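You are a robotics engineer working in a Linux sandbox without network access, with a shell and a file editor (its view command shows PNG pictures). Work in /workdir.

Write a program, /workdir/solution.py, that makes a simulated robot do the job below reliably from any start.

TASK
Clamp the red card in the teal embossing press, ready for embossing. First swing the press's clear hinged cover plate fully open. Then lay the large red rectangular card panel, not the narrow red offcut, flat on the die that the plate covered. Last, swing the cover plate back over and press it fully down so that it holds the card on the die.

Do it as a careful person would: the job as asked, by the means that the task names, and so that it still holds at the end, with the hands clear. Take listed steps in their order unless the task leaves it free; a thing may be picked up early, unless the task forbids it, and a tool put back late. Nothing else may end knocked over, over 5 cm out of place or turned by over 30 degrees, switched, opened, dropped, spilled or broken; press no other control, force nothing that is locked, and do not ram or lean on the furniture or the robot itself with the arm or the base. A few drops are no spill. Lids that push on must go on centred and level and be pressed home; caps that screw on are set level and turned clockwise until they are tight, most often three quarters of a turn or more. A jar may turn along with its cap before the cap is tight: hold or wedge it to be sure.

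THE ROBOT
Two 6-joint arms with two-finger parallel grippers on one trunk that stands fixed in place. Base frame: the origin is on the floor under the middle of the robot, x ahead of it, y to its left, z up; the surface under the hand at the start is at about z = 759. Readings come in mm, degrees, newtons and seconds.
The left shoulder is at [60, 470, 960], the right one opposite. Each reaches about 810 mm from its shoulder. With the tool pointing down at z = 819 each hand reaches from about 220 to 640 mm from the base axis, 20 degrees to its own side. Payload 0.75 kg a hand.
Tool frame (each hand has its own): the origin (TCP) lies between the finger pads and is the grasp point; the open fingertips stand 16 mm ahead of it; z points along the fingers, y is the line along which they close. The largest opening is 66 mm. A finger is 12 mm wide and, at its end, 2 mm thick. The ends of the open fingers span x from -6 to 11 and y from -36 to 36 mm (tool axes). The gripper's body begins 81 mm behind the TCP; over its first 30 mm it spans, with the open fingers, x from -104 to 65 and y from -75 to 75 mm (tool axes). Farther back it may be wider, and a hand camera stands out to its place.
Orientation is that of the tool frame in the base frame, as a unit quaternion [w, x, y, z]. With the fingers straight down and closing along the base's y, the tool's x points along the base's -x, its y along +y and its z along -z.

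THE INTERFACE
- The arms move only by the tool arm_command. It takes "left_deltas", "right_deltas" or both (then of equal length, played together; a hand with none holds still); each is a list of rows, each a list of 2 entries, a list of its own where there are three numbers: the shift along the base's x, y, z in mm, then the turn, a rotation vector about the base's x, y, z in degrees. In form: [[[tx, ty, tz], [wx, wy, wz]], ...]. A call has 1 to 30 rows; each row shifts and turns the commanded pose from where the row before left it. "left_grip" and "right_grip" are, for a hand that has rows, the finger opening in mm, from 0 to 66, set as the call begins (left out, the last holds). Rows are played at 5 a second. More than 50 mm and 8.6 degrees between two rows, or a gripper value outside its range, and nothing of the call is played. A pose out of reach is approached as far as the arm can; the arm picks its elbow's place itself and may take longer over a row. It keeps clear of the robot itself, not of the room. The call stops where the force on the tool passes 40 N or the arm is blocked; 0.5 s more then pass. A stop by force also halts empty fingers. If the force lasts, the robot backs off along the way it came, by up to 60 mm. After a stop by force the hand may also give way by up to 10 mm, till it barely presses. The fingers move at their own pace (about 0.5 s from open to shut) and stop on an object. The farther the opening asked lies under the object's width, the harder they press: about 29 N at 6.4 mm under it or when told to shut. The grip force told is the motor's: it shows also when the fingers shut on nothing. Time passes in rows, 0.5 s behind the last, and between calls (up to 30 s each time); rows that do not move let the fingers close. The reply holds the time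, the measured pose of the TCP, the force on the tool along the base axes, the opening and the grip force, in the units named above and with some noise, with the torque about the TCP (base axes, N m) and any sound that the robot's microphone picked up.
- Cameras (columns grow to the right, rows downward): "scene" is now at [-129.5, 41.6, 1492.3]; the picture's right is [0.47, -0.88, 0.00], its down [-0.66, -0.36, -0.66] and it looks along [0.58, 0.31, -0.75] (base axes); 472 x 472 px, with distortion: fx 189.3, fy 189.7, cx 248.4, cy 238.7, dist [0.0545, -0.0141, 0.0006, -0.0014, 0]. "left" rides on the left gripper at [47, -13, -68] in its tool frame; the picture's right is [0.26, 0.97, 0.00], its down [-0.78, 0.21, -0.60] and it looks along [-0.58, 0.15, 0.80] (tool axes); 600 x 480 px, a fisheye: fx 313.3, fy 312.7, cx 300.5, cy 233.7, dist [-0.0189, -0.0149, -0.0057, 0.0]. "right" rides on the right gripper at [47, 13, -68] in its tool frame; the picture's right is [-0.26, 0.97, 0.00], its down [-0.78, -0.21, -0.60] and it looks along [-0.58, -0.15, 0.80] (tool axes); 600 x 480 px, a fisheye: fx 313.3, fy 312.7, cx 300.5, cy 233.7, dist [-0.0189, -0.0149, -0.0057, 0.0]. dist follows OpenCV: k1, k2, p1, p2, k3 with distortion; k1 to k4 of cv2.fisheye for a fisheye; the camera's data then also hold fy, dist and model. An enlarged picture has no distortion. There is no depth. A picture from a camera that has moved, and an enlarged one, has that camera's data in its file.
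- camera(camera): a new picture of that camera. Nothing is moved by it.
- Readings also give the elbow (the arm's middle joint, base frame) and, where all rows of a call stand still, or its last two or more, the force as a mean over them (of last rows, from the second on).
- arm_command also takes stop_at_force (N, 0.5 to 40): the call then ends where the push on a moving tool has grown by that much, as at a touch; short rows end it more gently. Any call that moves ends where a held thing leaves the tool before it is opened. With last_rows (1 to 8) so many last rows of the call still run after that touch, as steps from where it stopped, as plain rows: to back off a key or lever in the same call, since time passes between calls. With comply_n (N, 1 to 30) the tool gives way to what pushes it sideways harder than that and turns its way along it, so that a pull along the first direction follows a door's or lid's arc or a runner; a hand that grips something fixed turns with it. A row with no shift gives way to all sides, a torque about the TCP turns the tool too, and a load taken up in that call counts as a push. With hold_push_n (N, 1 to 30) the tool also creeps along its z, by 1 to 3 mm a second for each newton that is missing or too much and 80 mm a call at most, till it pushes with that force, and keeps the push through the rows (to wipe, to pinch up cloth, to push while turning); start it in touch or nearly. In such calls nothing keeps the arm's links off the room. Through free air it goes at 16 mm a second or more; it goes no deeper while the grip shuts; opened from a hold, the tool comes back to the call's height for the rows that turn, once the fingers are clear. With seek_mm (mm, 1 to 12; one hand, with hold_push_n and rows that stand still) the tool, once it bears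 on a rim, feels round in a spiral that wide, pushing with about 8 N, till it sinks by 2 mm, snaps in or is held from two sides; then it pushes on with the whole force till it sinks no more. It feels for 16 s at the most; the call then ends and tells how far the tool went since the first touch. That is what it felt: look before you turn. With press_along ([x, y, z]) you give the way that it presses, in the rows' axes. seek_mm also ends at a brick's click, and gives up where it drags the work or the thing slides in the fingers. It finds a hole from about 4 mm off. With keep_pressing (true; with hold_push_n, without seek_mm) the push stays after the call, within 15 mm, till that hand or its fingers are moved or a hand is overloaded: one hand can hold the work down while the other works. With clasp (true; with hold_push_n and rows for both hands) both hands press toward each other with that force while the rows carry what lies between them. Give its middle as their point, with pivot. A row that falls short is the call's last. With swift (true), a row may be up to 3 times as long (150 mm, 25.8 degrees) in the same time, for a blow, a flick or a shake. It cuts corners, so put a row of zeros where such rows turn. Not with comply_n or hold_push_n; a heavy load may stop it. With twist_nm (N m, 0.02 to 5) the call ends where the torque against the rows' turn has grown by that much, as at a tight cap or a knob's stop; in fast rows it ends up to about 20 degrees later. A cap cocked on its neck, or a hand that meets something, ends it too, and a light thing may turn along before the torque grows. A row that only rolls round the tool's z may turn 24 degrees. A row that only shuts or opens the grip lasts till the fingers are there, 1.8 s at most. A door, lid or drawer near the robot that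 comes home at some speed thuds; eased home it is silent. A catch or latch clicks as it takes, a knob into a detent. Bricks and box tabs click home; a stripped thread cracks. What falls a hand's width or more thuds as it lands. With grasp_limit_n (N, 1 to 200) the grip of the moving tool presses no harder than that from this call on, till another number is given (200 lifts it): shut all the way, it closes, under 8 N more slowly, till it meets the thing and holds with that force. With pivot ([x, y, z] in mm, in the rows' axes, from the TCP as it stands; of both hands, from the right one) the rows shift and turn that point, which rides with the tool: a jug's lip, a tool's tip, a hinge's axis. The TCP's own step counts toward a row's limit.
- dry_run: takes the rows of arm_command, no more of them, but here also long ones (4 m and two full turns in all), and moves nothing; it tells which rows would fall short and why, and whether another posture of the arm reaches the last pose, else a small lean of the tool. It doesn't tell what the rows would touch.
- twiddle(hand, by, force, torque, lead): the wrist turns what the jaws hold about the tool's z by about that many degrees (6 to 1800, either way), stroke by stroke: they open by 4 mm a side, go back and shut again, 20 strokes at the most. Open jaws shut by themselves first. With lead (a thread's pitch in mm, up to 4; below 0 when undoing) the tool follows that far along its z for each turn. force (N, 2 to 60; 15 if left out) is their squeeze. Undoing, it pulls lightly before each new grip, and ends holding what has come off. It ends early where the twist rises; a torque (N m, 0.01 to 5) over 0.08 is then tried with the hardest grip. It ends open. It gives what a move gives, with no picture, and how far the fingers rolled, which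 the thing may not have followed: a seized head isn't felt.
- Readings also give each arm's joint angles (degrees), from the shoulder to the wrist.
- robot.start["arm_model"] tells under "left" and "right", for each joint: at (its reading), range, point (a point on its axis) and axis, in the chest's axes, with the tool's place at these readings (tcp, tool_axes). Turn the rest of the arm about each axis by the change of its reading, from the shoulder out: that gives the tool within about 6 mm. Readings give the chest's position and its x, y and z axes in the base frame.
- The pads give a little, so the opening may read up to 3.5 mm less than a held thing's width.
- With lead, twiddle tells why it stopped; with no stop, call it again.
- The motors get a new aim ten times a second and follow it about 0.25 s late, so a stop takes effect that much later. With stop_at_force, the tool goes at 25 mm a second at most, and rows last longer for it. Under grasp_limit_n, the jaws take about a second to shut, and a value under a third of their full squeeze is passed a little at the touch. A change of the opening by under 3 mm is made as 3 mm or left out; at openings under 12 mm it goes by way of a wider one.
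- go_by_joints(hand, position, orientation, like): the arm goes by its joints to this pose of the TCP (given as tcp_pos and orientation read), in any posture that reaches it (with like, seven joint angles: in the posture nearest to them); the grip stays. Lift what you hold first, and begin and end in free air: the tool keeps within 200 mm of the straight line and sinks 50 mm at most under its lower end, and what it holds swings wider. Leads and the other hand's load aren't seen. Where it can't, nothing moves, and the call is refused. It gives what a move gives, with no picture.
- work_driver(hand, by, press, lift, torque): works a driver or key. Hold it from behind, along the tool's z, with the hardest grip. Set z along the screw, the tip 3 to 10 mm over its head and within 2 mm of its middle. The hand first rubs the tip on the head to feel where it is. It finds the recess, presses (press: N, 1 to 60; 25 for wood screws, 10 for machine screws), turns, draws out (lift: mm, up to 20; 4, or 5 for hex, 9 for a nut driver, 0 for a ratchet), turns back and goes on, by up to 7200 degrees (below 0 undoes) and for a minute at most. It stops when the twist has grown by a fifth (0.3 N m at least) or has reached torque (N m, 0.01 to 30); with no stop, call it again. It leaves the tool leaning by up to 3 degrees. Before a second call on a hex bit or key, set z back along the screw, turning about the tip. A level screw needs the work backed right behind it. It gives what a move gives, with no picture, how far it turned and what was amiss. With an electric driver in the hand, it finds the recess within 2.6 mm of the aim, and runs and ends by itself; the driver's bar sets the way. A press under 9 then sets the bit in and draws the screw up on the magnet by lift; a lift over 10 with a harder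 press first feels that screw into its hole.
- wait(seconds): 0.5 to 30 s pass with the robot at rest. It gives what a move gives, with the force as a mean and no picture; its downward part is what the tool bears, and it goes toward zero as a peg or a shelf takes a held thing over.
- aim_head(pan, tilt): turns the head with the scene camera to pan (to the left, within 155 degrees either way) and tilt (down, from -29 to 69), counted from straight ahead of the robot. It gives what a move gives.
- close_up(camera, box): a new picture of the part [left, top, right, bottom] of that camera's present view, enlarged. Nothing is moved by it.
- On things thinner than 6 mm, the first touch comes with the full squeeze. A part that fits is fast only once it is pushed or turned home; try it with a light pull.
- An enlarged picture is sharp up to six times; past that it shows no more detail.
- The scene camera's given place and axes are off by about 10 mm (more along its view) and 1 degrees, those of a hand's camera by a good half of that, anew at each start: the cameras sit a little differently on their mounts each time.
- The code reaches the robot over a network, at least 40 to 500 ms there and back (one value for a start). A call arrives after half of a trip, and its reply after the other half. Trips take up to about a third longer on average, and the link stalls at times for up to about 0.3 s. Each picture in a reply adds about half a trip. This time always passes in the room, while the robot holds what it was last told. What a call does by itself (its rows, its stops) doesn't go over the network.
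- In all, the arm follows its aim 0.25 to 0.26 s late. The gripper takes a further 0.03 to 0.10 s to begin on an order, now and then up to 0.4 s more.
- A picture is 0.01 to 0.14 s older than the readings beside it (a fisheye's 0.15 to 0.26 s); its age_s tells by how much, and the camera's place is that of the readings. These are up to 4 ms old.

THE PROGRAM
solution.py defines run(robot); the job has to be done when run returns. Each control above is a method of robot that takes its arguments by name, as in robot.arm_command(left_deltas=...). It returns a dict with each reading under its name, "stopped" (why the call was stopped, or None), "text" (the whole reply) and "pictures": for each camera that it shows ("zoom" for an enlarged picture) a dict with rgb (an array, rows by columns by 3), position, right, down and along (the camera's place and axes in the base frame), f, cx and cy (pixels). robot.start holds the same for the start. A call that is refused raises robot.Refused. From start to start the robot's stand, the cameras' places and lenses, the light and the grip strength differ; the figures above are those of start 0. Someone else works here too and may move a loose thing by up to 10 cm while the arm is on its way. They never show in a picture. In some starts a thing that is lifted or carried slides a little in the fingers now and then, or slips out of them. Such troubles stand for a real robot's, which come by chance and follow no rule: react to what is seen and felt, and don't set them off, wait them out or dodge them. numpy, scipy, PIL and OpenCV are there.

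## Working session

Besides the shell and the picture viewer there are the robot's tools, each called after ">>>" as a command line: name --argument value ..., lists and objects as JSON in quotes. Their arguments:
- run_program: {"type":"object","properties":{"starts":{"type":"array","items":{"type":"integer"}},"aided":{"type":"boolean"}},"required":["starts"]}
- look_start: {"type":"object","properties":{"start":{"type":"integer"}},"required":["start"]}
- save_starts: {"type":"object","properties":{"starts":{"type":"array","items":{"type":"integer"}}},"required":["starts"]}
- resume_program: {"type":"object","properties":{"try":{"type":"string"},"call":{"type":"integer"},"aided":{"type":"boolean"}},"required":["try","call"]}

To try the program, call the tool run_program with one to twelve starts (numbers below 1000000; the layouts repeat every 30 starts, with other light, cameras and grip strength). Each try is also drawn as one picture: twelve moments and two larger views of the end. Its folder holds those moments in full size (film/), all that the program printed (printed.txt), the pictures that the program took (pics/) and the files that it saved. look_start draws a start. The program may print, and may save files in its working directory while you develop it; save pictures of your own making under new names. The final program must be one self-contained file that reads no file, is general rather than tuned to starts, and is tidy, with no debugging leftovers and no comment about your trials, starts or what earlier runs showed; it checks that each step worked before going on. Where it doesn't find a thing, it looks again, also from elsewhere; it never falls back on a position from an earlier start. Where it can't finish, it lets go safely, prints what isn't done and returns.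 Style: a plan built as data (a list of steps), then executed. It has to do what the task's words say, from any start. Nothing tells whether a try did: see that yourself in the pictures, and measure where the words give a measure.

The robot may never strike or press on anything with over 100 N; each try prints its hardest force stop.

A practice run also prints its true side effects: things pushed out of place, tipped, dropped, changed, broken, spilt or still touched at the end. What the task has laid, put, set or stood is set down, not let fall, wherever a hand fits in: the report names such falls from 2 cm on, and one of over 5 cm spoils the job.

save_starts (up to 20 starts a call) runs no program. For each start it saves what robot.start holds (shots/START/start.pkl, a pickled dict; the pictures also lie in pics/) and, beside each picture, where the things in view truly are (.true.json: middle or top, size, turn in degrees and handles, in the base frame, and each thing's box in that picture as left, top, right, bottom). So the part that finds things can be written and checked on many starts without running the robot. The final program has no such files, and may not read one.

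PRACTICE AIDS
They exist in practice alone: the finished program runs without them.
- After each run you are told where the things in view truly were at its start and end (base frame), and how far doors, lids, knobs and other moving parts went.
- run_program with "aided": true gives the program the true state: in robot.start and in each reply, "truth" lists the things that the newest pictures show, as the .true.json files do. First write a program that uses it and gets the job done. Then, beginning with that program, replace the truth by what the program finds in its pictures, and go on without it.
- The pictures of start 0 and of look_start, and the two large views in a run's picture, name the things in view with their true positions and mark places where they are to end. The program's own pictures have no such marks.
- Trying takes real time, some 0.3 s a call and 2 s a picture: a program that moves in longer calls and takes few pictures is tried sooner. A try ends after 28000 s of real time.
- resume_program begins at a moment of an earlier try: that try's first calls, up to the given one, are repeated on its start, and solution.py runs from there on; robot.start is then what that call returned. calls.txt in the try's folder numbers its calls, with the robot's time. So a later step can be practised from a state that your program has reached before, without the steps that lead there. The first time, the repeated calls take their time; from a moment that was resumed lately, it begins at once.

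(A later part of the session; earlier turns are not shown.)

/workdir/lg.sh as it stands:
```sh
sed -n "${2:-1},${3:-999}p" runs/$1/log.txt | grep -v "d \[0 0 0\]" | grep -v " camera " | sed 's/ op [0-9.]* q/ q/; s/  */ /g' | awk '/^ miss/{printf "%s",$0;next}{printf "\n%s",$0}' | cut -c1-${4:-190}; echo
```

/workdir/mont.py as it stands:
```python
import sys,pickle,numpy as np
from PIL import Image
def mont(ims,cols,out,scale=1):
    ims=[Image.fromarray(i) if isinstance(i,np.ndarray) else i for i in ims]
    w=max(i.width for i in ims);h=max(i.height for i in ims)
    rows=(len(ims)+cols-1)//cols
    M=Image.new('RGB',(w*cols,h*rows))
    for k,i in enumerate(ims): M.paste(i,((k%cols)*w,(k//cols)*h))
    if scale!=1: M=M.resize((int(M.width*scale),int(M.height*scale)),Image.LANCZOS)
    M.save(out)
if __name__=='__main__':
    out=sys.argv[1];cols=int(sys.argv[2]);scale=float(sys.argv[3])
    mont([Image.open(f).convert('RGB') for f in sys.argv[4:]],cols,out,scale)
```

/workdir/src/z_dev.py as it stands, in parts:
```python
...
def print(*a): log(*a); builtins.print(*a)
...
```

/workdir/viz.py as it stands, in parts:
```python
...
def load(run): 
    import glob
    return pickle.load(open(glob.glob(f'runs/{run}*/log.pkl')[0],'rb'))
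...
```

```bash
cd /workdir && sh lg.sh 013_start0 1 999 200; ls runs/013_start0 runs/013_start0/pics | head -150
```

```text
 #1 t3.6 r d [ -51.1 -329.9 17.1] p [300.7, -380.7, 1032.4] F [12.3, 6.0, 4.2] q [ 20 -19 115 1 84 19]  miss [ 0.7 -0.7 12.4] [ 1.3 0.1 -0.1]
 fit01 finger_outline 1.00 shift [-1.3 0.3 -1.1] turn [0. 0.1 0.6] at [ 299.2 -380.2 1030.9] 0.5s
 #5 t12.3 l d [-31.5 307.9 -63.3] p [299.3, 561.3, 1051.2] F [-0.7, -0.6, 4.8] q [-20 -19 112 0 88 60]  miss [-0.7 1.3 1.2] [0.3 0.5 0.2]
 fit02 finger_outline 0.99 shift [-4. -5. 2.5] turn [-0.1 -0.2 -0.4] at [ 295.8 556.2 1053.4] 0.5s
 #11 close_up scene cover -0.0 bed 0.0 card [400.0, 350.0, 857.0] -90.0 0
 fit03 press_outline 0.92 shift [ 6.6 2.4 -0. ] turn [-0.2 0.5 -1.5] at [403.1 46.7 799. ] 0.8s
find the press True -1.0
 #12 t24.8 r d [ -8.9 304.7 -103. ] p [271.9, 40.4, 907.3] F [-3.4, -15.6, 3.1] q [ 77 24 108 78 -29 32]  miss [ 1.3 -0.6 -5. ] [-0.3 0.6 0.2]
 fit04 press_outline 0.92 shift [10.6 14.7 -6.1] turn [-0.6 1.8 0.9] at [410.2 62.2 788.9] 0.6s
 #15 t28.2 r d [ 16.6 18.3 -55.3] p [285.2, 58.2, 853.3] F [-6.1, -13.9, 5.8] q [ 76 34 103 67 -28 44]  miss [-0.7 -1.6 1.6] [ 0.1 -0.3 -0. ]
 fit05 press_outline 0.92 shift [ 1.3 -1.2 0.1] turn [-0.3 0.1 -0.3] at [404.3 44.6 798.8] 0.3s
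 #18 t31.2 r d [ 10.3 6.6 -31.7] p [295.1, 65.6, 820.5] F [-4.5, -13.3, 7.9] q [ 75 39 100 64 -28 47]  miss [ 0.7 0.1 -0.3] [-0.2 0.2 -0.2]
 fit06 press_outline 0.98 shift [ 0.3 -0.1 0.4] turn [-0.2 0.1 -0. ] at [403.4 46.5 799.3] 0.3s
 #21 t33.9 r d [ 6.1 7.5 -14.5] p [302.7, 72.6, 806.3] F [-5.6, -14.8, 7.4] q [ 74 42 97 61 -27 49]  miss [ 0.1 -0.4 -0.9] [0.1 0.2 0.4]
 fit07 press_outline 0.85 shift [ 0.1 -0.2 -0.1] turn [-0. -0.2 0. ] at [403.3 46.6 799.4] 0.3s
 #24 t37.0 r d [9.4 8.6 0.5] p [310.5, 81.5, 806.8] F [-5.0, -16.3, 6.9] q [ 73 44 94 65 -27 44]  miss [-1.6 -0.4 -0.3] [-0.1 0.2 -0.2]
 #25 t38.3 r d [1.5 0.7 0.6] p [312.0, 83.0, 808.4] F [-5.1, -9.9, 5.9] q [ 73 44 94 63 -27 46]  miss [-0.1 1.1 1.3] [ 0.3 -0.3 0.2]
 #26 t39.6 r d [ 0.2 -1.5 -1.5] p [312.6, 82.5, 806.9] F [-3.9, -7.0, 3.8] q [ 73 44 94 64 -26 45]  miss [ 0.5 0.6 -0.2] [-0. 0.4 0.2]
 #28 t42.4 r d [ 1.8 -0.3 29.5] p [312.8, 79.6, 810.8] F [4.5, 16.5, -12.8] q [ 73 43 94 67 -27 47]  miss [ 0. -1.7 -5.6] [-0.8 -0.1 -0.4]
 #29 t44.0 r d [ 3.9 4.4 19.7] p [316.1, 79.5, 824.5] F [-0.4, -0.7, -11.0] q [ 73 42 94 72 -27 49]  miss [ 0.7 -0.2 -1.1] [-0.3 -0.1 -0.4]
 #30 t45.7 r d [ 0.7 -4.1 -13.5] p [318.5, 79.2, 837.3] F [-6.1, -17.3, 5.1] q [ 75 42 90 85 -34 51]  miss [-2.7 0. 2.8] [ 0.2 -0.6 -0.1]
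 #31 t47.2 r d [ 7.8 -2.2 7.6] p [320.6, 77.1, 838.4] F [-8.7, -25.5, 4.1] q [ 77 44 84 98 -41 54]  miss [-5.7 0.1 -6.5] [-1.2 0.4 0.3]
 #32 t48.9 r d [ 3.3 -4.5 18.7] p [330.5, 74.9, 865.1] F [-4.3, -20.1, 4.0] q [ 78 45 79 103 -51 63]  miss [6.6 2.3 8. ] [ 0.5 -1.1 -0.6]
 #33 t50.3 r d [-9. -9. 3.1] p [324.7, 65.1, 869.8] F [-2.4, -20.8, 4.9] q [ 79 45 77 107 -57 70]  miss [ 3.2 -0.8 1.6] [-0. -0. -0.3]
 #34 t52.0 r d [-4.6 -4.9 29.8] p [319.8, 58.3, 879.9] F [0.6, -7.2, -7.2] q [ 80 45 76 107 -62 79]  miss [0.4 1.5 2.5] [-0.1 -0.5 -0.1]
 #35 t53.7 r d [ -3. -15. 1.1] p [315.9, 45.3, 883.1] F [2.7, 8.2, -7.6] q [ 81 45 76 108 -67 87]  miss [-1.5 -1.4 -2.2] [-0.4 -0.4 -0.3]
 #36 t55.4 r d [ 0. -6.6 12.9] p [315.7, 37.1, 892.1] F [0.5, -5.0, -8.3] q [ 82 45 76 108 -71 95]  miss [0.3 1.8 0.2] [ 0.1 -0.3 -0.2]
 #37 t57.0 r d [ -1.7 -17.6 1.2] p [314.8, 22.9, 896.2] F [3.7, 20.5, -8.1] q [ 82 43 80 107 -72 104]  miss [ 0.7 0.5 -0.2] [-0. -0.3 0.2]
 #38 t58.5 r d [ -1.7 -14.3 2.7] p [312.7, 7.8, 900.8] F [3.1, 22.0, -8.0] q [ 82 41 84 106 -72 114]  miss [-0.4 -0.8 1.9] [ 0. 0. -0.2]
 #39 t60.2 r d [ -0.8 -11.7 -2.3] p [312.2, -3.9, 900.1] F [2.9, 19.3, -8.4] q [ 82 39 88 103 -72 125]  miss [0. 1.5 0.8] [ 0.2 -0.3 0.1]
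 #40 t61.9 r d [ 1.6 -16.8 -2.1] p [311.7, -18.6, 899.6] F [2.5, 19.0, -7.1] q [ 82 37 92 103 -71 134]  miss [0.4 0.7 1.6] [-0.1 -0.2 -0.3]
 #41 t63.3 r d [ -0.7 -15.2 -3.4] p [311.1, -34.6, 898.2] F [2.1, 18.4, -8.3] q [ 82 35 97 102 -70 136]  miss [ 0.1 -0.8 2. ] [-0. 0. -0.]
 #42 t64.6 r d [-0.2 -6. -3.6] p [310.5, -41.0, 894.8] F [1.7, 19.1, -7.7] q [ 81 34 99 101 -70 138]  miss [-0.4 -0.4 0.2] [ 0.2 0. -0. ]
 #43 t66.7 r d [-47.1 0.3 0.3] p [265.6, -40.5, 896.1] F [2.3, 17.5, -7.3] q [ 87 34 100 104 -74 140]  miss [ 0.1 -0.4 1.3] [ 0. -0.4 0.1]
 #44 t70.8 r d [ 29.2 -205.3 117.6] p [295.3, -242.3, 1027.9] F [3.4, 14.1, 2.0] q [ 65 -28 141 117 -40 41]  miss [ 2.6 4.5 13. ] [ 0.9 2.3 -0.6]
 #46 close_up scene cover 108.0 bed 0.0 card [400.0, 350.0, 857.0] -90.0 0
 fit08 press_outline 0.98 shift [-0.2 -0. 0.2] turn [-0.1 -0.1 -0.1] at [403. 46.7 799.2] 0.7s
swing the cover plate open False 86.0
 #48 close_up scene cover 108.0 bed 0.0 card [400.0, 350.0, 857.0] -90.0 0
 fit09 card_outline 1.00 shift [ 15.2 9.9 -22.7] turn [-0.2 -0.2 -1.9] at [405.5 327.3 855.4] 0.2s
 #49 t74.8 l d [ 36.1 -85.7 -64.2] p [346.9, 394.3, 956.6] F [1.9, 3.9, 4.5] q [-28 12 149 -90 -90 108]  miss [ 1.7 -0.4 1.2] [ 0.5 -0.6 -0.1]
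 fit10 card_outline 1.00 shift [-18.5 15.1 0.7] turn [ 0. -0.1 -1.9] at [384.8 340.4 856.2] 0.4s
 #52 t78.2 l d [-25.1 31. -53.1] p [318.5, 421.8, 901.1] F [-3.3, -6.5, 8.2] q [ -38 28 148 -101 -91 94]  miss [-0.7 -0.6 -0. ] [-0.4 -0.4 -0. ]
 fit11 card_outline 1.00 shift [-1.7 1.5 2.9] turn [-0.2 -0.1 0.1] at [404. 328.7 858.7] 0.2s
 #55 t80.9 l d [ -1. 2. -11.8] p [318.5, 424.2, 890.6] F [-4.3, -4.4, 8.2] q [ -38 30 147 -102 -91 92]  miss [ 1.1 0.4 -0.4] [ 0.1 -0.1 -0.2]
 fit12 card_outline 1.00 shift [ 0.2 -0. -0.5] turn [-0.1 -0. 0. ] at [405.8 327.3 855. ] 0.1s
 #58 t83.7 l d [ 2. -5.8 -31.9] p [320.0, 420.6, 859.0] F [-5.0, -1.6, 8.5] q [ -37 39 145 -101 -90 87]  miss [-0. 1.2 0.5] [-0.2 0.5 0.5]
 fit13 card_outline 1.00 shift [-0.3 0.2 0. ] turn [-0.3 -0.2 0. ] at [405.3 327.5 856.1] 0.0s
 #61 t86.7 l d [ 10.5 -30.1 2.2] p [333.2, 392.5, 858.9] F [3.2, 3.9, 3.9] q [-29 39 146 -93 -91 85]  miss [-0.6 -0.5 0.4] [-0.1 -0.1 0. ]
 #63 t90.3 l d [ 2. 1.5 33.4] p [333.8, 392.9, 887.7] F [6.2, 3.1, -13.1] q [-29 32 148 -93 -91 91]  miss [-0. -0.1 -0.8] [-0.3 0.2 -0.2]
 fit14 card_outline 0.99 shift [0.2 0.1 0.5] turn [0.2 0.1 0.3] at [405.7 327.2 884.7] 0.1s
 #66 close_up scene cover 108.0 bed 0.0 card [401.0, 350.0, 887.0] -90.0 0
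 fit15 card_outline 0.94 shift [0.2 0.1 0.4] turn [-0.4 -0. -0.2] at [405.9 327.3 885.1] 0.2s
take the card True 86.0
 #67 t95.7 l d [ 5.3 -285. -0.3] p [336.9, 110.6, 889.5] F [-6.6, 8.9, 4.5] q [ 44 19 138 -25 -52 100]  miss [ 2.8 3.3 -4. ] [ 2. -0.2 -0.6]
 fit16 press_outline 0.98 shift [ 6.2 -3.8 -3. ] turn [ 0.1 -1.3 0.1] at [411.4 43.1 796.9] 0.4s
 #70 close_up scene cover 108.0 bed 0.0 card [405.0, 73.0, 867.0] -92.0 18
 fit17 card_outline 0.94 shift [ 2.4 -0.7 -1.4] turn [-0.4 -0.9 0. ] at [403.2 50.2 866.5] 0.2s
 #71 t99.6 l d [ 1.1 -6.6 -30.1] p [338.7, 104.2, 858.8] F [-5.0, 6.4, 9.3] q [ 45 27 137 -21 -59 97]  miss [0.5 0.1 1. ] [-0. 0.1 0.1]
 fit18 press_outline 1.00 shift [-1. -0.3 1. ] turn [ 0.3 -0.7 0. ] at [403. 46.7 800.4] 0.2s
 #74 close_up scene cover 108.0 bed 0.0 card [408.0, 68.0, 838.0] -91.0 16
 fit19 card_outline 0.94 shift [ 1.2 0.4 -0.5] turn [ 0.6 -0.9 -0.1] at [407.6 44.7 835.6] 0.2s
 #75 t102.7 l d [ -2.5 -0.4 -12.4] p [336.0, 103.8, 846.7] F [-4.0, 5.5, 8.5] q [ 45 30 136 -20 -62 96]  miss [-0.3 0.2 0. ] [ 0.2 -0.1 0.1]
 fit20 press_outline 0.93 shift [-0.8 0.8 1.1] turn [-0.1 -1.4 0. ] at [403.5 47.4 801.4] 0.0s
 #78 close_up scene cover 108.0 bed 0.0 card [405.0, 67.0, 825.0] -91.0 16
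 fit21 card_outline 0.94 shift [1.1 0.8 0.9] turn [-0.2 -1.6 0.1] at [406.2 44.3 821.8] 0.2s
 #80 t107.9 l d [ 0.2 0.3 -6.3] p [334.0, 107.8, 828.6] F [-2.7, 5.4, -9.4] q [ 48 28 137 -13 -53 90]  miss [ 1.3 3. -0.4] [-0.2 -0. 0.3]
 #81 t109.2 l d [-2.3 -2.6 -5.3] p [331.4, 104.9, 822.5] F [-1.6, 4.4, -10.8] q [ 52 25 135 -6 -39 88]  miss [-0.3 -0.3 -0.8] [ 0.2 -0.1 -0.2]
 #82 t110.8 l d [-6.3 13.5 -1.6] p [328.7, 114.3, 824.1] F [7.4, -7.1, -8.5] q [ 51 24 137 -5 -41 88]  miss [2.6 0.8 0.8] [ 0.2 -0.3 0.5]
 #83 t112.9 l d [-14.3 15.4 -0.8] p [313.8, 128.6, 824.3] F [6.0, -8.3, -10.4] q [ 51 23 141 -6 -44 89]  miss [-1.2 -1.5 1. ] [-0.2 -0. -0.4]
 #84 t117.6 l d [-16.4 364.4 196.6] p [297.8, 488.6, 1032.8] F [-4.7, -10.3, -0.6] q [ -53 -5 140 -113 -104 129]  miss [ 4.2 -4. 10.6] [-1.7 0.2 0.1]
 #85 close_up scene cover 108.0 bed 0.0 card [381.0, 88.0, 800.0] -90.0 0
 fit22 card_outline 1.00 shift [-23.1 18.7 -0. ] turn [-0. 0.1 0.1] at [380.1 65.4 799. ] 0.4s
lay the card on the die False 86.0
 #86 t121.6 r d [-32.9 213. -62.9] p [263.2, -33.9, 964.8] F [1.1, -17.3, 1.7] q [ 88 27 95 108 -78 127]  miss [ 2.3 -1.3 -1.4] [-1.4 0.2 -0.5]
 fit23 press_outline 0.95 shift [-1.3 1. -6.2] turn [0.6 0.5 0.6] at [399.5 51. 792.6] 0.7s
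 #89 t124.9 r d [ 3.8 -0.4 -58.5] p [263.6, -30.6, 910.8] F [-1.6, 3.8, 5.2] q [ 88 33 98 106 -75 137]  miss [-1.1 1.2 0.9] [ 0.3 -0.3 -0.2]
 fit24 press_outline 0.88 shift [ 0.6 -1.6 0.6] turn [ 0. 0.1 -0.3] at [404.1 44.3 799.4] 0.3s
 #92 t127.3 r d [ 14.6 -2.9 -20. ] p [272.0, -33.0, 898.7] F [-2.1, 0.5, 4.7] q [ 86 34 98 105 -73 138] ["right hand out of reach, approached as far as the arm can: row 1 (row 1: the arm would meet th
 #93 t128.4 r d [ 6.6 3.3 -4.9] p [275.6, -33.0, 895.0] F [-2.9, -13.8, 4.5] q [ 86 34 98 105 -73 138] ["right hand out of reach, approached as far as the arm can: row 2 (row 2: the arm would meet the
 #94 t129.2 r d [ 2.7 -0.6 -4.5] p [275.5, -33.2, 894.3] F [-1.4, -14.9, 5.2] q [ 86 34 98 105 -73 138] ["right hand out of reach, approached as far as the arm can: row 1 (row 1: the arm would meet th
 #95 t130.1 r d [ 2.8 -0.4 -3.8] p [275.6, -33.0, 894.4] F [-3.0, -13.5, 4.1] q [ 86 34 98 105 -73 138] ["right hand out of reach, approached as far as the arm can: row 1 (row 1: the arm would meet th
 #96 t131.0 r d [ 2.4 -4.5 -7.1] p [275.7, -32.8, 894.4] F [-2.0, -12.1, 4.4] q [ 86 34 98 105 -73 138] ["right hand out of reach, approached as far as the arm can: row 1 (row 1: the arm would meet th
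 #97 t131.9 r d [ 2.6 -0.8 -3.9] p [275.8, -32.5, 894.5] F [-1.7, -11.6, 4.4] q [ 86 34 98 105 -73 138] ["right hand out of reach, approached as far as the arm can: row 1 (row 1: the arm would meet th
 fit25 press_outline 0.94 shift [0.1 0.1 0.6] turn [-0. -0. -0.] at [403.4 46.7 799.6] 0.2s
 #100 t135.8 r d [34.8 2.1 -0.2] p [309.2, -32.1, 894.6] F [-3.8, -14.4, 4.3] q [ 82 35 97 102 -70 138]  miss [-1.2 2.1 3.5] [ 0.9 -0. -0.2]
 #101 t136.6 r d [ 0.6 -5.9 -6.9] p [309.2, -31.2, 894.6] F [-2.0, -6.1, 3.7] q [ 82 35 97 102 -70 138] ["right hand out of reach, approached as far as the arm can: row 1 (row 1: the arm would meet th
 #102 t137.5 r d [ 1.2 -3. -3.5] p [309.5, -31.1, 894.6] F [-3.4, -6.2, 4.2] q [ 82 35 97 102 -69 138] ["right hand out of reach, approached as far as the arm can: row 1 (row 1: the arm would meet the
 #103 t138.4 r d [ 0.9 -3.1 -3.5] p [309.5, -31.1, 894.5] F [-3.1, -6.0, 3.2] q [ 82 35 97 102 -69 138] ["right hand out of reach, approached as far as the arm can: row 1 (row 1: the arm would meet th
 #104 t139.3 r d [ 0.9 -3.1 -3.4] p [309.6, -31.0, 894.4] F [-2.7, -4.2, 4.4] q [ 82 35 97 102 -69 138] ["right hand out of reach, approached as far as the arm can: row 1 (row 1: the arm would meet th
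 #105 t140.1 r d [ 0.8 -3.2 -3.3] p [309.7, -31.0, 894.4] F [-2.4, -4.6, 3.4] q [ 82 35 97 102 -69 138] ["right hand out of reach, approached as far as the arm can: row 1 (row 1: the arm would meet th
 #107 t143.1 r d [ 1.7 13. 2.4] p [312.0, -19.1, 897.2] F [-1.6, -18.5, 3.9] q [ 82 37 93 103 -70 135]  miss [1.3 0.6 4.2] [ 0.5 -0.2 -0.2]
 #108 t144.9 r d [-2.8 14.6 -2.9] p [310.7, -5.0, 893.2] F [-1.6, -18.5, 4.6] q [ 82 39 89 104 -71 126]  miss [-0.9 0.8 -1.1] [ 0.2 -0.1 0.1]
 #109 t146.5 r d [ 4.3 11.9 0.6] p [312.4, 8.1, 893.2] F [-3.0, -17.5, 3.7] q [ 82 41 85 105 -71 116]  miss [-0.1 -0.1 -0.6] [ 0.1 -0.1 0. ]
 #110 t148.2 r d [ 0.9 15.4 -2.7] p [313.4, 22.3, 890.8] F [-4.5, -19.9, 3.1] q [ 82 43 80 108 -71 104]  miss [-0.2 0.3 -0.5] [-0.2 0.5 0. ]
 #111 t149.7 r d [ 1.5 12.6 -4. ] p [314.7, 34.9, 885.5] F [-3.5, -14.8, 3.6] q [ 82 45 77 108 -70 96]  miss [-0.2 0. -1.3] [-0.2 -0.3 0.1]
 #112 t151.4 r d [ 2.1 8.5 -8.4] p [317.1, 46.5, 879.8] F [-0.6, 1.1, 3.4] q [ 81 45 77 108 -65 88]  miss [ 0.2 0.2 -0.4] [ 0. 0.2 -0. ]
 #113 t152.8 r d [ 1.8 9.9 -7.5] p [319.2, 56.4, 873.3] F [-2.4, -2.7, 5.2] q [ 80 45 77 107 -61 80]  miss [0.3 0. 1. ] [-0. -0. -0.]
 fit26 press_outline 0.76 shift [0. 1.9 5. ] turn [0.3 0.1 0.6] at [402.9 50.2 803.7] 0.2s
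 #116 t155.9 r d [ 2.3 14.3 16.3] p [320.3, 68.1, 864.8] F [1.4, 14.5, -7.5] q [ 79 45 78 106 -55 71]  miss [-0.7 0.7 -3.3] [-0.3 0.4 0.4]
 #117 t157.1 r d [ 3.1 6.1 -7.8] p [322.6, 74.1, 856.3] F [2.4, 22.2, -9.0] q [ 78 44 81 103 -48 64]  miss [-0.8 -0.1 -0.7] [0.6 0.5 0. ]
 #118 t158.6 r d [ 3.3 4.4 -11.6] p [323.7, 79.1, 844.7] F [1.7, 19.0, -9.8] q [ 76 43 85 97 -39 56]  miss [-2.2 0.6 -0. ] [0.1 0.7 0.4]
 fit27 press_outline 0.92 shift [-1.8 1. -0. ] turn [ 0.1 -0.1 -0.3] at [401.4 47.4 799.2] 0.2s
 #121 t161.4 r d [ -4.6 2.7 -10.4] p [320.9, 80.1, 834.7] F [4.1, 20.7, -10.3] q [ 75 42 90 85 -32 53]  miss [ 1.8 -1.6 0.3] [0.2 0.6 0.1]
 #122 t162.9 r d [-7.7 2.1 -9.3] p [314.7, 81.4, 824.1] F [4.5, 17.2, -12.0] q [ 73 42 94 68 -26 53]  miss [ 1.5 -0.8 -1.3] [-0.2 0.3 0.5]
 #123 t164.4 r d [ -8.6 -1.3 -31.4] p [311.1, 84.2, 818.1] F [2.0, 3.9, 0.4] q [ 73 42 94 63 -26 52]  miss [0.5 0.4 1.8] [ 0.3 0.3 -0. ]
 #124 t165.9 r d [ 1.7 4. -2. ] p [310.1, 84.1, 810.8] F [-3.9, -14.5, 7.6] q [ 73 43 94 62 -26 50]  miss [-0. -0.2 0.7] [ 0.4 0.1 -0.2]
 #125 t167.0 r d [-0.2 0.2 -3.8] p [309.9, 84.8, 809.1] F [-3.8, -12.2, 6.4] q [ 73 44 94 62 -26 48]  miss [-0. 0.5 2.1] [-0. -0.4 0.2]
 #126 t168.8 r d [-14. -12.5 18.8] p [296.2, 70.8, 809.2] F [5.5, 16.2, -9.5] q [ 74 42 99 58 -28 52]  miss [ 0.7 -0.2 0.1] [-0. -0.1 0.1]
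 #127 t170.3 r d [-8.3 -7. 28.6] p [288.2, 65.4, 840.0] F [5.7, 15.4, -10.9] q [ 75 36 101 65 -28 46]  miss [-0.8 1.5 0.8] [ 0. 0.3 -0.2]
swing the cover plate back True 86.0
 fit28 press_outline 0.85 shift [ 2.7 -2. 1.5] turn [-1. 0.3 -0.6] at [405.6 42.6 799.8] 0.3s
 #130 t173.3 r d [ 55. 20.4 -21.7] p [341.4, 84.9, 834.3] F [-6.6, -15.5, 5.3] q [ 69 41 86 108 -19 -1]  miss [ 1.1 -1.9 -0.8] [-0.2 -0. -0.2]
 #131 t175.0 r d [ -1. 2. -22.] p [342.5, 88.0, 814.3] F [-5.4, -13.3, 7.7] q [ 69 44 86 100 -18 7]  miss [2.2 1.2 2.2] [ 0.4 0. -0.2]
 #132 t176.3 r d [-6.8 -3.9 -7.4] p [341.0, 88.3, 814.2] F [6.0, 12.8, 2.1] q [ 69 44 86 99 -18 8]  miss [0.7 1.5 2.1] [ 0.2 -0.4 0.3]
 #133 t177.6 r d [-0.9 -1.7 -2.4] p [340.3, 87.8, 814.2] F [5.7, 9.1, 2.7] q [ 69 44 86 100 -18 7]  miss [0. 1. 2.1] [0.4 0.1 0. ]
 #135 t183.7 r d [ 4.1 4.6 77.6] p [334.7, 83.0, 831.7] F [0.3, -2.8, -8.4] q [ 69 41 86 116 -20 -9]  miss [ -5.6 -3.8 -28.4] [-2. 1.4 -0.4]
 #136 t188.4 r d [ -39.8 -334.9 179.6] p [298.7, -241.0, 1041.1] F [4.7, 11.6, 0.6] q [ 66 -28 139 114 -44 42]  miss [ 5.5 5.4 24.9] [-0.2 -1.5 -1.5]
 #138 close_up scene cover 0.0 bed 0.0 card [381.0, 88.0, 800.0] -90.0 0
 fit29 press_outline 0.72 shift [ 1. 0.2 -0.8] turn [0.2 0.1 0. ] at [404.2 46.9 798.2] 0.8s
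press the cover plate down False 89.5

runs/013_start0:
calls.pkl
calls.txt
film
film.png
fit01.jpg
fit01.pkl
fit02.jpg
fit02.pkl
fit03.jpg
fit03.pkl
fit04.jpg
fit04.pkl
fit05.jpg
fit05.pkl
fit06.jpg
fit06.pkl
fit07.jpg
fit07.pkl
fit08.jpg
fit08.pkl
fit09.jpg
fit09.pkl
fit10.jpg
fit10.pkl
fit11.jpg
fit11.pkl
fit12.jpg
fit12.pkl
fit13.jpg
fit13.pkl
fit14.jpg
fit14.pkl
fit15.jpg
fit15.pkl
fit16.jpg
fit16.pkl
fit17.jpg
fit17.pkl
fit18.jpg
fit18.pkl
fit19.jpg
fit19.pkl
fit20.jpg
fit20.pkl
fit21.jpg
fit21.pkl
fit22.jpg
fit22.pkl
fit23.jpg
fit23.pkl
fit24.jpg
fit24.pkl
fit25.jpg
fit25.pkl
fit26.jpg
fit26.pkl
fit27.jpg
fit27.pkl
fit28.jpg
fit28.pkl
fit29.jpg
fit29.pkl
log.txt
pics
printed.txt
solution.py

runs/013_start0/pics:
000_left.json
000_left.png
000_right.json
000_right.png
000_scene.json
000_scene.png
003_right.json
003_right.png
008_left.json
008_left.png
012_scene.json
012_scene.png
013_zoom.json
013_zoom.png
017_right.json
017_right.png
020_right.json
020_right.png
024_right.json
024_right.png
027_right.json
027_right.png
055_scene.json
055_scene.png
056_zoom.json
056_zoom.png
057_scene.json
057_scene.png
058_zoom.json
058_zoom.png
061_left.json
061_left.png
065_left.json
065_left.png
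068_left.json
068_left.png
072_left.json
072_left.png
078_left.json
078_left.png
079_zoom.json
079_zoom.png
083_left.json
083_left.png
084_zoom.json
084_zoom.png
087_left.json
087_left.png
088_zoom.json
088_zoom.png
092_left.json
092_left.png
093_zoom.json
093_zoom.png
102_zoom.json
102_zoom.png
105_right.json
105_right.png
109_right.json
109_right.png
118_right.json
118_right.png
136_right.json
136_right.png
142_right.json
142_right.png
152_right.json
152_right.png
162_scene.json
162_scene.png
163_zoom.json
163_zoom.png
```

```bash
cd /workdir && sh lg.sh 013_start1 1 999 200 | tail -60
```

```text
 fit08 press_outline 0.99 shift [0.1 0.1 0.2] turn [-0.2 -0.2 -0.1] at [423.9 -5. 799.2] 0.7s
swing the cover plate open True 108.0
 #50 close_up scene cover 108.0 bed 0.0 card [400.0, 250.0, 857.0] -90.0 0
 fit09 card_outline 1.00 shift [ 8.1 4.4 -13.4] turn [-0.2 -0.2 -0. ] at [415.4 275.1 855.4] 0.2s
 #51 t97.3 l d [ 44.2 -140.1 -64.7] p [356.4, 341.9, 955.4] F [3.6, 3.3, 5.9] q [-13 12 151 -76 -86 106]  miss [ 2.6 1.3 -0. ] [-0.1 -0.5 -0.1]
 fit10 card_outline 1.00 shift [ -9.5 -20.1 1.7] turn [-1.4 1.9 0. ] at [402.6 252.6 856.9] 0.4s
 #54 t101.6 l d [-19.4 -8.3 -52.1] p [338.8, 332.5, 903.1] F [7.5, 4.1, 5.0] q [-12 27 153 -74 -90 92]  miss [ 1.6 -1.3 1.7] [-0. -0.4 0.1]
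 fit11 card_outline 1.00 shift [-2. 0.7 0.2] turn [0.6 0.1 0. ] at [413.3 276.3 854.6] 0.2s
 #57 t105.4 l d [ 0.7 3.9 -13.7] p [333.8, 335.0, 889.7] F [-6.5, -1.9, 10.9] q [-13 30 153 -75 -91 89]  miss [-1.4 0.5 1.2] [-0.6 0.1 -0.1]
 fit12 card_outline 1.00 shift [ 0.5 -0.3 -0.3] turn [ 0. -0. 0.] at [416. 274.8 855.2] 0.1s
 #60 t109.3 l d [ 4.2 -6.3 -33.4] p [337.7, 327.7, 855.3] F [-4.4, 0.6, 10.3] q [-10 40 150 -73 -92 83]  miss [-0.4 -2.1 -0.9] [ 0.3 -0. -0. ]
 fit13 card_outline 1.00 shift [-0.6 -0. -0.9] turn [-0.1 -0. -0.2] at [414.5 274.7 854.7] 0.0s
 #63 t113.4 l d [ 15.7 -24.1 5. ] p [351.5, 305.5, 853.0] F [-9.3, 1.1, -7.8] q [ -4 40 148 -66 -92 86]  miss [-0.1 2.3 -2.4] [ 0.2 0.6 -0. ]
 #64 t115.0 l d [ 0.1 -2.3 2.4] p [352.2, 303.7, 854.7] F [-3.3, 2.6, -5.4] q [ -3 40 148 -65 -93 85]  miss [ 0.6 0.5 -0.7] [ 0. -0.2 -0.1]
 #66 t118.8 l d [-5.3 -0.5 27.3] p [350.9, 303.1, 882.2] F [6.1, 1.0, -17.2] q [ -3 32 150 -65 -90 91]  miss [-0.7 -0.1 -3.2] [0.1 0.8 0.1]
 fit14 card_outline 0.99 shift [-0.8 -0.3 -0.8] turn [-0.2 0.2 -1.2] at [412.9 273.5 880.7] 0.1s
 #69 close_up scene cover 108.0 bed 0.0 card [397.0, 250.0, 882.0] -90.0 1
 fit15 card_outline 0.96 shift [-0.8 0.8 0.5] turn [ 0.2 -0.4 1.1] at [412.1 274.3 881.2] 0.2s
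take the card True 108.0
 #70 t125.7 l d [ 19.1 -284. 0.6] p [367.9, 23.5, 884.8] F [-8.6, 11.5, 5.3] q [ 51 28 120 -18 -41 104]  miss [ 1.9 4.6 -5.8] [ 1.5 -0.3 -0.7]
 fit16 press_outline 1.00 shift [-3.9 -2.8 3.3] turn [-0.1 -0.8 1.1] at [422.2 -7.1 803. ] 0.3s
 #73 close_up scene cover 108.0 bed 0.0 card [413.0, -27.0, 862.0] -92.0 18
 fit17 card_outline 0.94 shift [ 1.8 -0.8 1. ] turn [ 0.5 -1.3 0.7] at [432.1 -2.2 861.8] 0.2s
 #74 t130.9 l d [ -6.8 -6.1 -24.9] p [361.6, 17.2, 858.5] F [-5.7, 10.1, 7.8] q [ 53 33 119 -12 -47 101]  miss [ 0.3 -0.5 -0. ] [ 0.2 -0.4 0.1]
 fit18 press_outline 0.89 shift [-1.3 -0.1 0.1] turn [ 0.2 -2.2 -0. ] at [424.8 -4.9 800.8] 0.3s
 #77 close_up scene cover 108.0 bed 0.0 card [407.0, -33.0, 837.0] -91.0 16
 fit19 card_outline 0.95 shift [-0.6 -0.1 2.1] turn [ 0.4 -2. -0. ] at [426.5 -8.3 836.9] 0.2s
 #78 t136.1 l d [ 1.4 2.4 -13.8] p [359.7, 17.1, 844.0] F [-9.0, 9.3, 8.4] q [ 53 36 119 -13 -50 102]  miss [-1.6 -0.8 -1. ] [-0.4 0.2 -0.5]
 #79 t137.7 l d [ 4.8 -1.6 18.4] p [363.4, 18.8, 842.9] F [-4.1, 4.4, -10.0] q [ 53 36 119 -12 -49 101]  miss [ 2.1 0.9 -2.1] [0.3 0.3 0.5]
 #80 t139.3 l d [-5.4 1.8 -0.8] p [361.6, 17.6, 846.4] F [7.1, -10.0, -11.4] q [ 53 35 119 -13 -49 101]  miss [ 0.3 -0.3 1.4] [ 0.2 -0.4 0. ]
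 fit20 press_outline 0.89 shift [-0.3 0.5 0.8] turn [ 0.1 -1.2 0. ] at [424.6 -4.5 800.7] 0.0s
 #83 close_up scene cover 108.0 bed 0.0 card [406.0, -32.0, 825.0] -91.0 16
 fit21 card_outline 0.95 shift [0.9 1.1 0.4] turn [ 0. -1.3 0.2] at [426.5 -7.4 823.6] 0.2s
 #84 t143.8 l d [ -2.8 3. -21.1] p [360.1, 17.5, 845.7] F [0.3, -1.9, 5.1] q [ 53 36 119 -13 -50 102]  miss [-0.6 0.1 1.3] [-0.3 0. -0.1]
 #86 t147.7 l d [ 2. -7.8 8. ] p [358.7, 18.4, 829.6] F [-2.6, 4.4, -9.8] q [ 55 34 118 -6 -39 91]  miss [ 0.1 0.8 -1.4] [ 0.2 -0.1 -0.2]
 #87 t149.2 l d [-1.1 -0.4 -4.3] p [358.1, 19.1, 825.3] F [-1.0, 5.4, -11.0] q [ 57 32 116 2 -26 86]  miss [ 0.5 1.1 -0. ] [ 0.1 -0.4 -0.1]
 #88 t151.0 l d [-8. 10.8 -3.1] p [352.2, 24.8, 827.1] F [7.7, -13.0, -10.5] q [ 57 31 118 3 -27 87]  miss [-0.1 -1.6 1.8] [-0. 0.1 0.1]
 #89 t153.5 l d [-8.6 19.8 -1.8] p [341.3, 43.1, 827.3] F [6.7, -13.1, -11.0] q [ 57 29 123 2 -30 87]  miss [-0.3 -0.2 2. ] [-0.2 -0.1 -0.2]
 #90 t159.1 l d [-43.9 415.4 195.9] p [299.2, 451.8, 1039.9] F [-6.3, -10.7, -1.0] q [ -48 -13 146 -107 -99 135]  miss [ 6.4 -6.2 15.7] [-2.9 0.5 0.2]
 #91 close_up scene cover 108.0 bed 0.0 card [402.0, -33.0, 799.0] -88.0 0
 fit22 card_outline 1.00 shift [-2.8 -2.8 -0. ] turn [0. 0.1 2. ] at [421.2 -7.8 799. ] 0.3s
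lay the card on the die True 108.0
 #92 t163.8 r d [ -6. 155.3 -50.5] p [258.6, -132.3, 973.4] F [1.4, -12.1, 2.7] q [ 88 11 122 102 -76 138]  miss [ 2. -2.6 0.8] [-0.9 -0. -0.3]
 fit23 press_outline 0.85 shift [-22.1 6.6 11.7] turn [-3.3 -2.4 -2. ] at [412.4 -13.8 811.8] 1.0s
 #95 t168.3 r d [-18.8 7.3 -38.1] p [240.6, -125.4, 935.3] F [1.6, -12.5, 3.5] q [ 92 20 120 104 -80 144]  miss [ 0.8 -0.8 -0.2] [ 0.1 0.2 -0.2]
 fit24 press_outline 0.91 shift [ 2.6 1.1 -7.4] turn [-0.2 -0.1 -0.2] at [427.3 -5.1 791.5] 0.3s
 #98 t172.2 r d [ 16.6 2.8 -27.9] p [253.2, -122.1, 913.7] F [-0.2, -9.1, 5.3] q [ 90 24 120 101 -78 147] ["right hand out of reach, approached as far as the arm can: row 3 (row 3: the arm would meet 
 #99 t173.4 r d [ 2.2 -1.1 -5.6] p [253.4, -121.5, 912.5] F [-1.5, -10.7, 5.4] q [ 90 24 120 101 -78 147] ["right hand out of reach, approached as far as the arm can: row 1 (row 1: the arm would meet 
 #100 t174.6 r d [ 2. -5.9 -6.8] p [253.5, -121.3, 912.6] F [-1.9, -9.2, 5.1] q [ 90 24 119 101 -78 147] ["right hand out of reach, approached as far as the arm can: row 1 (row 1: the arm would meet t
 #101 t175.8 r d [ 1.9 -1.9 -4.5] p [253.5, -121.1, 912.6] F [-1.2, -9.1, 4.8] q [ 90 24 119 101 -78 147] ["right hand out of reach, approached as far as the arm can: row 1 (row 1: the arm would meet 
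 #102 t177.0 r d [ 1.9 -2.1 -4.5] p [253.7, -121.0, 912.5] F [0.0, -8.4, 4.1] q [ 90 24 119 101 -78 147] ["right hand out of reach, approached as far as the arm can: row 1 (row 1: the arm would meet t
 #103 t178.3 r d [ 1.7 -2.2 -4.4] p [253.7, -120.8, 912.5] F [-0.8, -7.6, 4.3] q [ 90 24 119 101 -78 147] ["right hand out of reach, approached as far as the arm can: row 1 (row 1: the arm would meet 
 fit25 press_outline 0.84 shift [2.3 0.5 0.3] turn [-0.6 -0.1 -0.1] at [426.6 -5.9 798.4] 0.2s
 #106 t182.7 r d [36. 2.6 -1.7] p [271.9, -118.4, 912.8] F [-3.0, -9.5, 5.3] q [ 87 25 119 99 -77 146] ["right hand out of reach, approached as far as the arm can: row 6 (row 6: the arm would meet the
 #107 t183.9 r d [17.6 -7.9 -7. ] p [272.3, -118.3, 912.8] F [-2.3, -9.2, 4.6] q [ 87 25 118 99 -77 146] ["right hand out of reach, approached as far as the arm can: row 1 (row 1: the arm would meet t
 #108 t185.1 r d [17.4 -3.9 -4.4] p [272.4, -118.1, 912.8] F [-2.4, -8.4, 5.3] q [ 87 25 118 99 -76 146] ["right hand out of reach, approached as far as the arm can: row 1 (row 1: the arm would meet t
 #109 t186.3 r d [17.3 -4.1 -4.4] p [272.6, -118.0, 912.6] F [-0.8, -8.2, 3.8] q [ 87 25 118 99 -76 146] ["right hand out of reach, approached as far as the arm can: row 1 (row 1: the arm would meet t
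 #110 t187.4 r d [17.1 -4.2 -4.2] p [272.6, -117.8, 912.6] F [-2.3, -7.4, 5.0] q [ 87 25 118 99 -76 146] ["right hand out of reach, approached as far as the arm can: row 1 (row 1: the arm would meet t
 #111 t188.6 r d [17.1 -4.4 -4.2] p [272.7, -117.7, 912.6] F [-1.4, -6.3, 4.4] q [ 87 25 118 99 -76 146] ["right hand out of reach, approached as far as the arm can: row 1 (row 1: the arm would meet t
```

```bash
cd /workdir && grep -h "out of reach" runs/013_start*/log.txt | sed 's/.*\["//' | sort | uniq -c | cut -c1-500 | head -8; python3 mont.py /tmp/m.png 3 0.8 runs/013_start0/pics/056_zoom.png runs/013_start0/pics/163_zoom.png runs/013_start0/fit08.jpg runs/013_start0/fit29.jpg runs/013_start0/pics/162_scene.png runs/013_start0/pics/102_zoom.png
```

```text
      1 right hand out of reach, approached as far as the arm can: row 1 (row 1: the arm would meet the robot's body; short by 11.0 mm and 0.0 degrees)"]
      1 right hand out of reach, approached as far as the arm can: row 1 (row 1: the arm would meet the robot's body; short by 4.0 mm and 0.0 degrees)"]
      1 right hand out of reach, approached as far as the arm can: row 1 (row 1: the arm would meet the robot's body; short by 4.0 mm and 1.0 degrees)"]
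      7 right hand out of reach, approached as far as the arm can: row 1 (row 1: the arm would meet the robot's body; short by 5.0 mm and 0.0 degrees)"]
      7 right hand out of reach, approached as far as the arm can: row 1 (row 1: the arm would meet the robot's body; short by 5.0 mm and 1.0 degrees)"]
      3 right hand out of reach, approached as far as the arm can: row 1 (row 1: the arm would meet the robot's body; short by 6.0 mm and 0.0 degrees)"]
      1 right hand out of reach, approached as far as the arm can: row 2 (row 2: the arm would meet the robot's body; short by 6.0 mm and 0.0 degrees)"]
      1 right hand out of reach, approached as far as the arm can: row 3 (row 3: the arm would meet the robot's body; short by 4.0 mm and 0.0 degrees)"]
```

View /tmp/m.png

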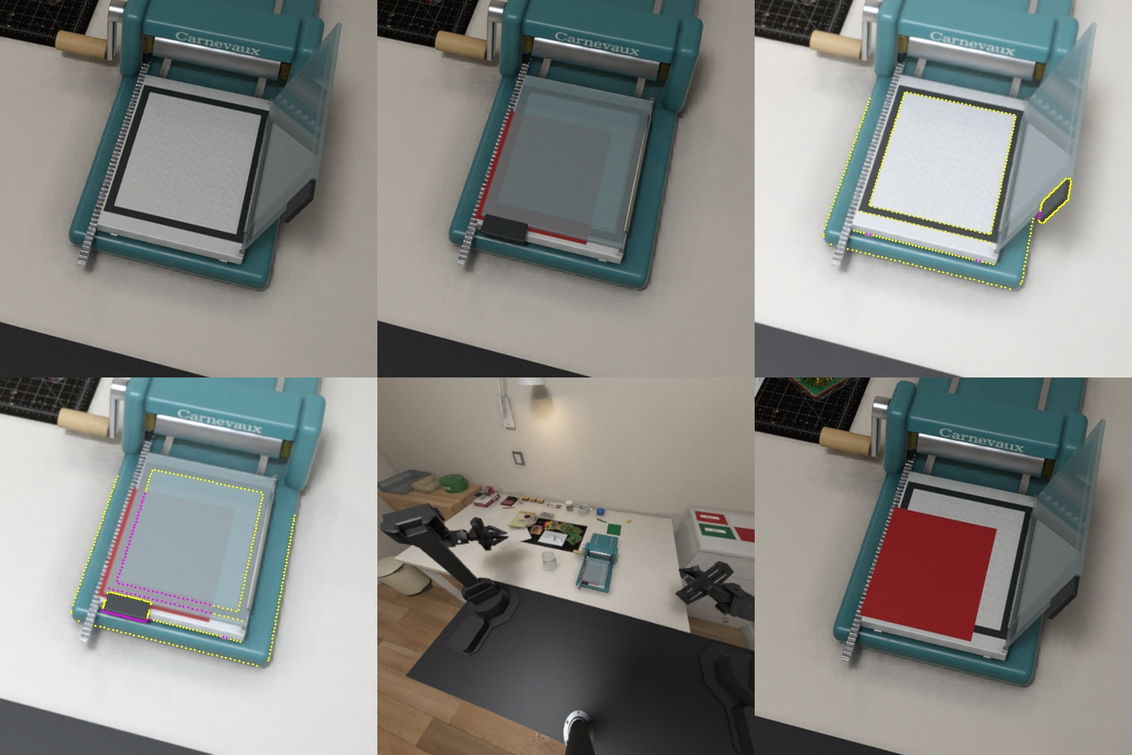

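```bash
cd /workdir && cat kin.py; sed -n 85,112p runs/013_start0/calls.txt | cut -c1-150; python3 -c "
import pickle
s=pickle.load(open('shots/0/start.pkl','rb'))
for k,v in s['arm_model']['left'].items(): print(k,v)
print(s['arm_model']['right']['range'])"; cat e6.py | head -60
```

```text
from dev import *
from lib import fk,ik
M=pickle.load(open('shots/0/start.pkl','rb'))['arm_model']
np.set_printoptions(precision=0,suppress=True,linewidth=150)
def follow(side,poses,q=None,n=6,show=True):
    m=M[side];q=np.array(m['at']) if q is None else q;cur=Pose(*fk(m,q));u,_,vt=np.linalg.svd(cur.R);cur.R=u@vt
    for name,P in poses:
        w=rotvec_of(P.R@cur.R.T);worst=0;m6=999;q0=q
        for t in np.linspace(0,1,n+1)[1:]:
            q,e=ik(m,cur.p+(P.p-cur.p)*t,turn(w*t)@cur.R,q);worst=max(worst,e);m6=min(m6,abs(q[5]))
        cur=P
        if show: print(f'  {name:8s}',q[[0,1,3,4,5,6]],'err %.0f'%worst,'min|j6| %.0f'%m6,'wrist',P.p-200*P.R[:,2])
    return q
if __name__=='__main__':
  for y0 in(-30,70):
    print('right',y0);O=vec(405,y0,799)
    for yaw,pitch in((35,35),(45,30)):
        T=Pose(O+[-108,25,8],hand_axes(yaw,pitch,-90))
        ps=[('park',Pose(vec(330,-300,1020),hand_axes(0,90,0))),('over',T.shifted([0,-30,100])),('tab',T)]
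        for a in(45,90,108): ps.append((str(a),Pose(T.turned([a,0,0],O+[0,-64,3]).p,hand_axes(yaw,pitch,-90+a))))
        follow('right',ps)
    print('left',y0)
    for yaw in(-45,-55):
        C=Pose(vec(400-60,y0+280+45,857),hand_axes(yaw,0,90));D=Pose(O+[-60,45,35],hand_axes(yaw,12,90))
        follow('left',[('park',Pose(vec(350,y0+380,1050),hand_axes(0,90,0))),('over',Pose(C.p+[0,30,100],hand_axes(yaw,30,90))),('pre',C.shifted(-50*C.R[:,2])),('card',C),('up',C.shifted([0,0,50])),('over',D.shifted([0,0,60])),('die',D),('steep',Pose(D.p,hand_axes(yaw,40,90)))])
85 117.8 s close_up
86 121.6 s arm_command
87 122.4 s arm_command
88 122.6 s camera
89 124.9 s arm_command
90 125.8 s arm_command
91 125.9 s camera
92 127.3 s arm_command
93 128.4 s arm_command
94 129.2 s arm_command
95 130.1 s arm_command
96 131.0 s arm_command
97 131.9 s arm_command
98 132.7 s arm_command
99 132.9 s camera
100 135.8 s arm_command
101 136.6 s arm_command
102 137.5 s arm_command
103 138.4 s arm_command
104 139.3 s arm_command
105 140.1 s arm_command
106 141.6 s arm_command
107 143.1 s arm_command
108 144.9 s arm_command
109 146.5 s arm_command
110 148.2 s arm_command
111 149.7 s arm_command
112 151.4 s arm_command
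at [38.43, -1.22, 0.0, 81.95, -0.04, 99.8, 38.28]
range [[-175.0, 175.0], [-104.0, 70.0], [0.0, 0.0], [2.0, 178.0], [-175.0, 175.0], [-105.0, 126.0], [-175.0, 175.0]]
point [[60.0, 470.0, -48.0], [60.0, 470.0, 0.0], [60.0, 470.0, 0.0], [101.6, 437.0, 301.2], [256.3, 314.3, 333.4], [333.6, 252.9, 349.5], [332.8, 253.6, 244.8]]
axis [[0.0, 0.0, -1.0], [0.6216, 0.7833, 0.0], [0.0, 0.0, 0.0], [0.6216, 0.7833, 0.0], [-0.7731, 0.6135, -0.161], [0.6215, 0.7834, 0.0006], [0.0069, -0.0062, 1.0]]
slides [False, False, False, False, False, False, False]
tcp [332.3, 254.1, 149.8]
tool_axes [[-1.0, 0.0018, 0.0061], [0.0018, 1.0, 0.0062], [-0.0061, 0.0062, -1.0]]
[[-175.0, 175.0], [-104.0, 70.0], [0.0, 0.0], [2.0, 178.0], [-175.0, 175.0], [-105.0, 126.0], [-175.0, 175.0]]
def tab_axes(a):
    yaw=np.interp(a,[0,10,40,70],[45,45,15,0]);pitch=np.interp(a,[0,30,90],[30,30,20])
    z=hand_axes(yaw,pitch,0)[:,2];n=cover_at(a).R[:,2];y=unit(n-z*(z@n))
    return np.column_stack([np.cross(y,z),y,z])
def tip_pose(point,axes,opening):
    return Pose(point-axes@vec(TIP_X,-opening/2,TIP_Z),axes)
def run(robot):
    robot=Spy(robot)
    L,R,H=Hand(robot,'left'),Hand(robot,'right'),Head(robot)
    RP=Pose(vec(300,-380,1020),hand_axes(0,90,0))
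    R.move(RP);L.move(Pose(vec(300,560,1050),hand_axes(80,90,0)))
    robot.aim_head(pan=15,tilt=52)
    press=find_press(H,0);log(press.p,press.yaw)
    log(R.calibrate_camera(),R.mount.p,L.calibrate_camera(),L.mount.p)
    def at(p,a=0,o=26): return press@tip_pose(cover_at(a)(p),tab_axes(a),o)
    def loc(a=0,**kw): log('LOC',R.locate_by(partial(press_outline,angle=a),press,**kw),R.shift_error,rotvec_of(R.turn_error))
    hook=vec(-101.2,27.3,-6)
    R.swing(at(hook+[-10,-40,100]),[75,30,0,110,64,-30,45])
    loc(0,search=66,spread=(14,14,14,3,3,3))
    R.move(at(hook+[-15,-30,45]));loc(0,search=30)
    R.settle(at(hook+[-15,-18,14]),grip=26,within=2);loc()
    R.settle(at(hook+[-9,-9,0]));loc()
    R.settle(at(hook),step=4)
    box=press(corners_of(((-130,-115,-40),(110,115,100))))
    def arc(a):
        return at(np.array([np.interp(a,[0,6,12,28],[-101.2,-101.2,-99,-86]),np.interp(a,[12,40],[27.3,36]),np.interp(a,[0,12,25,60,108],[-6,-6,-12,-12,-9])]),a)
    for a in(6,12,20,28,36,44,52,60,68,76,84,92,100,108):
        R.move(arc(a),step=6)
    R.grip(40)
    R.move(arc(108).shifted(-45*arc(108).R[:,2]))
    R.move(arc(108).shifted([-45,-180,100]))
    press=find_press(H,108,press);log(press.p,press.yaw)
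    card=find_card(H);log('CARD',card.p,card.yaw)
    ax=hand_axes(-62,0,-90);grasp=Pose(vec(-47,33,0)-ax@vec(TIP_X,0,TIP_Z),ax)
    def lc(**kw): log('LOC',L.locate_by(card_outline,card,**kw),L.shift_error,rotvec_of(L.turn_error))
    def back(b,up): return card@grasp.shifted(-b*ax[:,2]+[0,0,up])
    L.swing(back(20,100),[40,10,0,140,0,-70,90]);lc(search=66,spread=(14,14,14,3,3,3))
    L.move(back(35,45),grip=44);lc(search=30)
    L.settle(back(25,0));lc(spread=(.5,.5,5,1,1,.5),search=0)
    L.settle(back(0,0),step=8)
    L.move(rest=4,grip=0);H.zoom(card_corners(card,40))
    L.move(back(0,35),step=10)
    seen,m=L.sight(card_outline,L.pose@grasp.inverse(),15,(1,1,4,4,4,1));held=L.pose.inverse()@seen;log('HELD',(held@grasp).p,rotvec_of((held@grasp).R))
    def tilted(tilt,up):
        P=level_pose([0,0,0]).turned(tilt*unit(vec(.8,.6,0)),vec(66.5,-51,0));return press@P.shifted([0,0,up])
    def look():
        v=L.view();v.hidden=finger_mask(v,L.pose,L.opening)|(cv2.dilate(v.red().astype(np.uint8),np.ones((9,9)))>0);return v
    def lp(search,spread):
        v=look();seen,m=fit(v,partial(press_outline,angle=108),press,L.pose.p,spread,search)
        if m>.7: L.correct(press@seen.inverse()@L.pose)
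        log('LOC',m,L.shift_error,rotvec_of(L.turn_error))
    def lk():
        g=L.pose@held;v=H.zoom(card_corners(g,30));seen,m=fit(v,card_outline,g,g.p,(6,6,1,1,1,3),15);log('CARD',press.inverse()(seen.p),rotvec_of(press.R.T@seen.R));return L.pose.inverse()@seen
    over=tilted(16,60)@held.inverse()
    L.move(tilted(16,75).shifted([0,120,0])@held.inverse(),over);lp(40,(8,8,8,2,2,2));lk()
    L.settle(tilted(16,15)@held.inverse());lp(15,(4,4,4,2,2,2));held=lk()
    L.settle(tilted(16,1)@held.inverse(),step=5);lp(0,(3,3,3,1,1,1));held=lk()
    box=press(corners_of(((-110,-70,0),(80,90,40))))
    tip=press.inverse()(L.pose([TIP_X,0,TIP_Z]));log('tip',tip)
    def lower(p,yaw,pitch,o):
```

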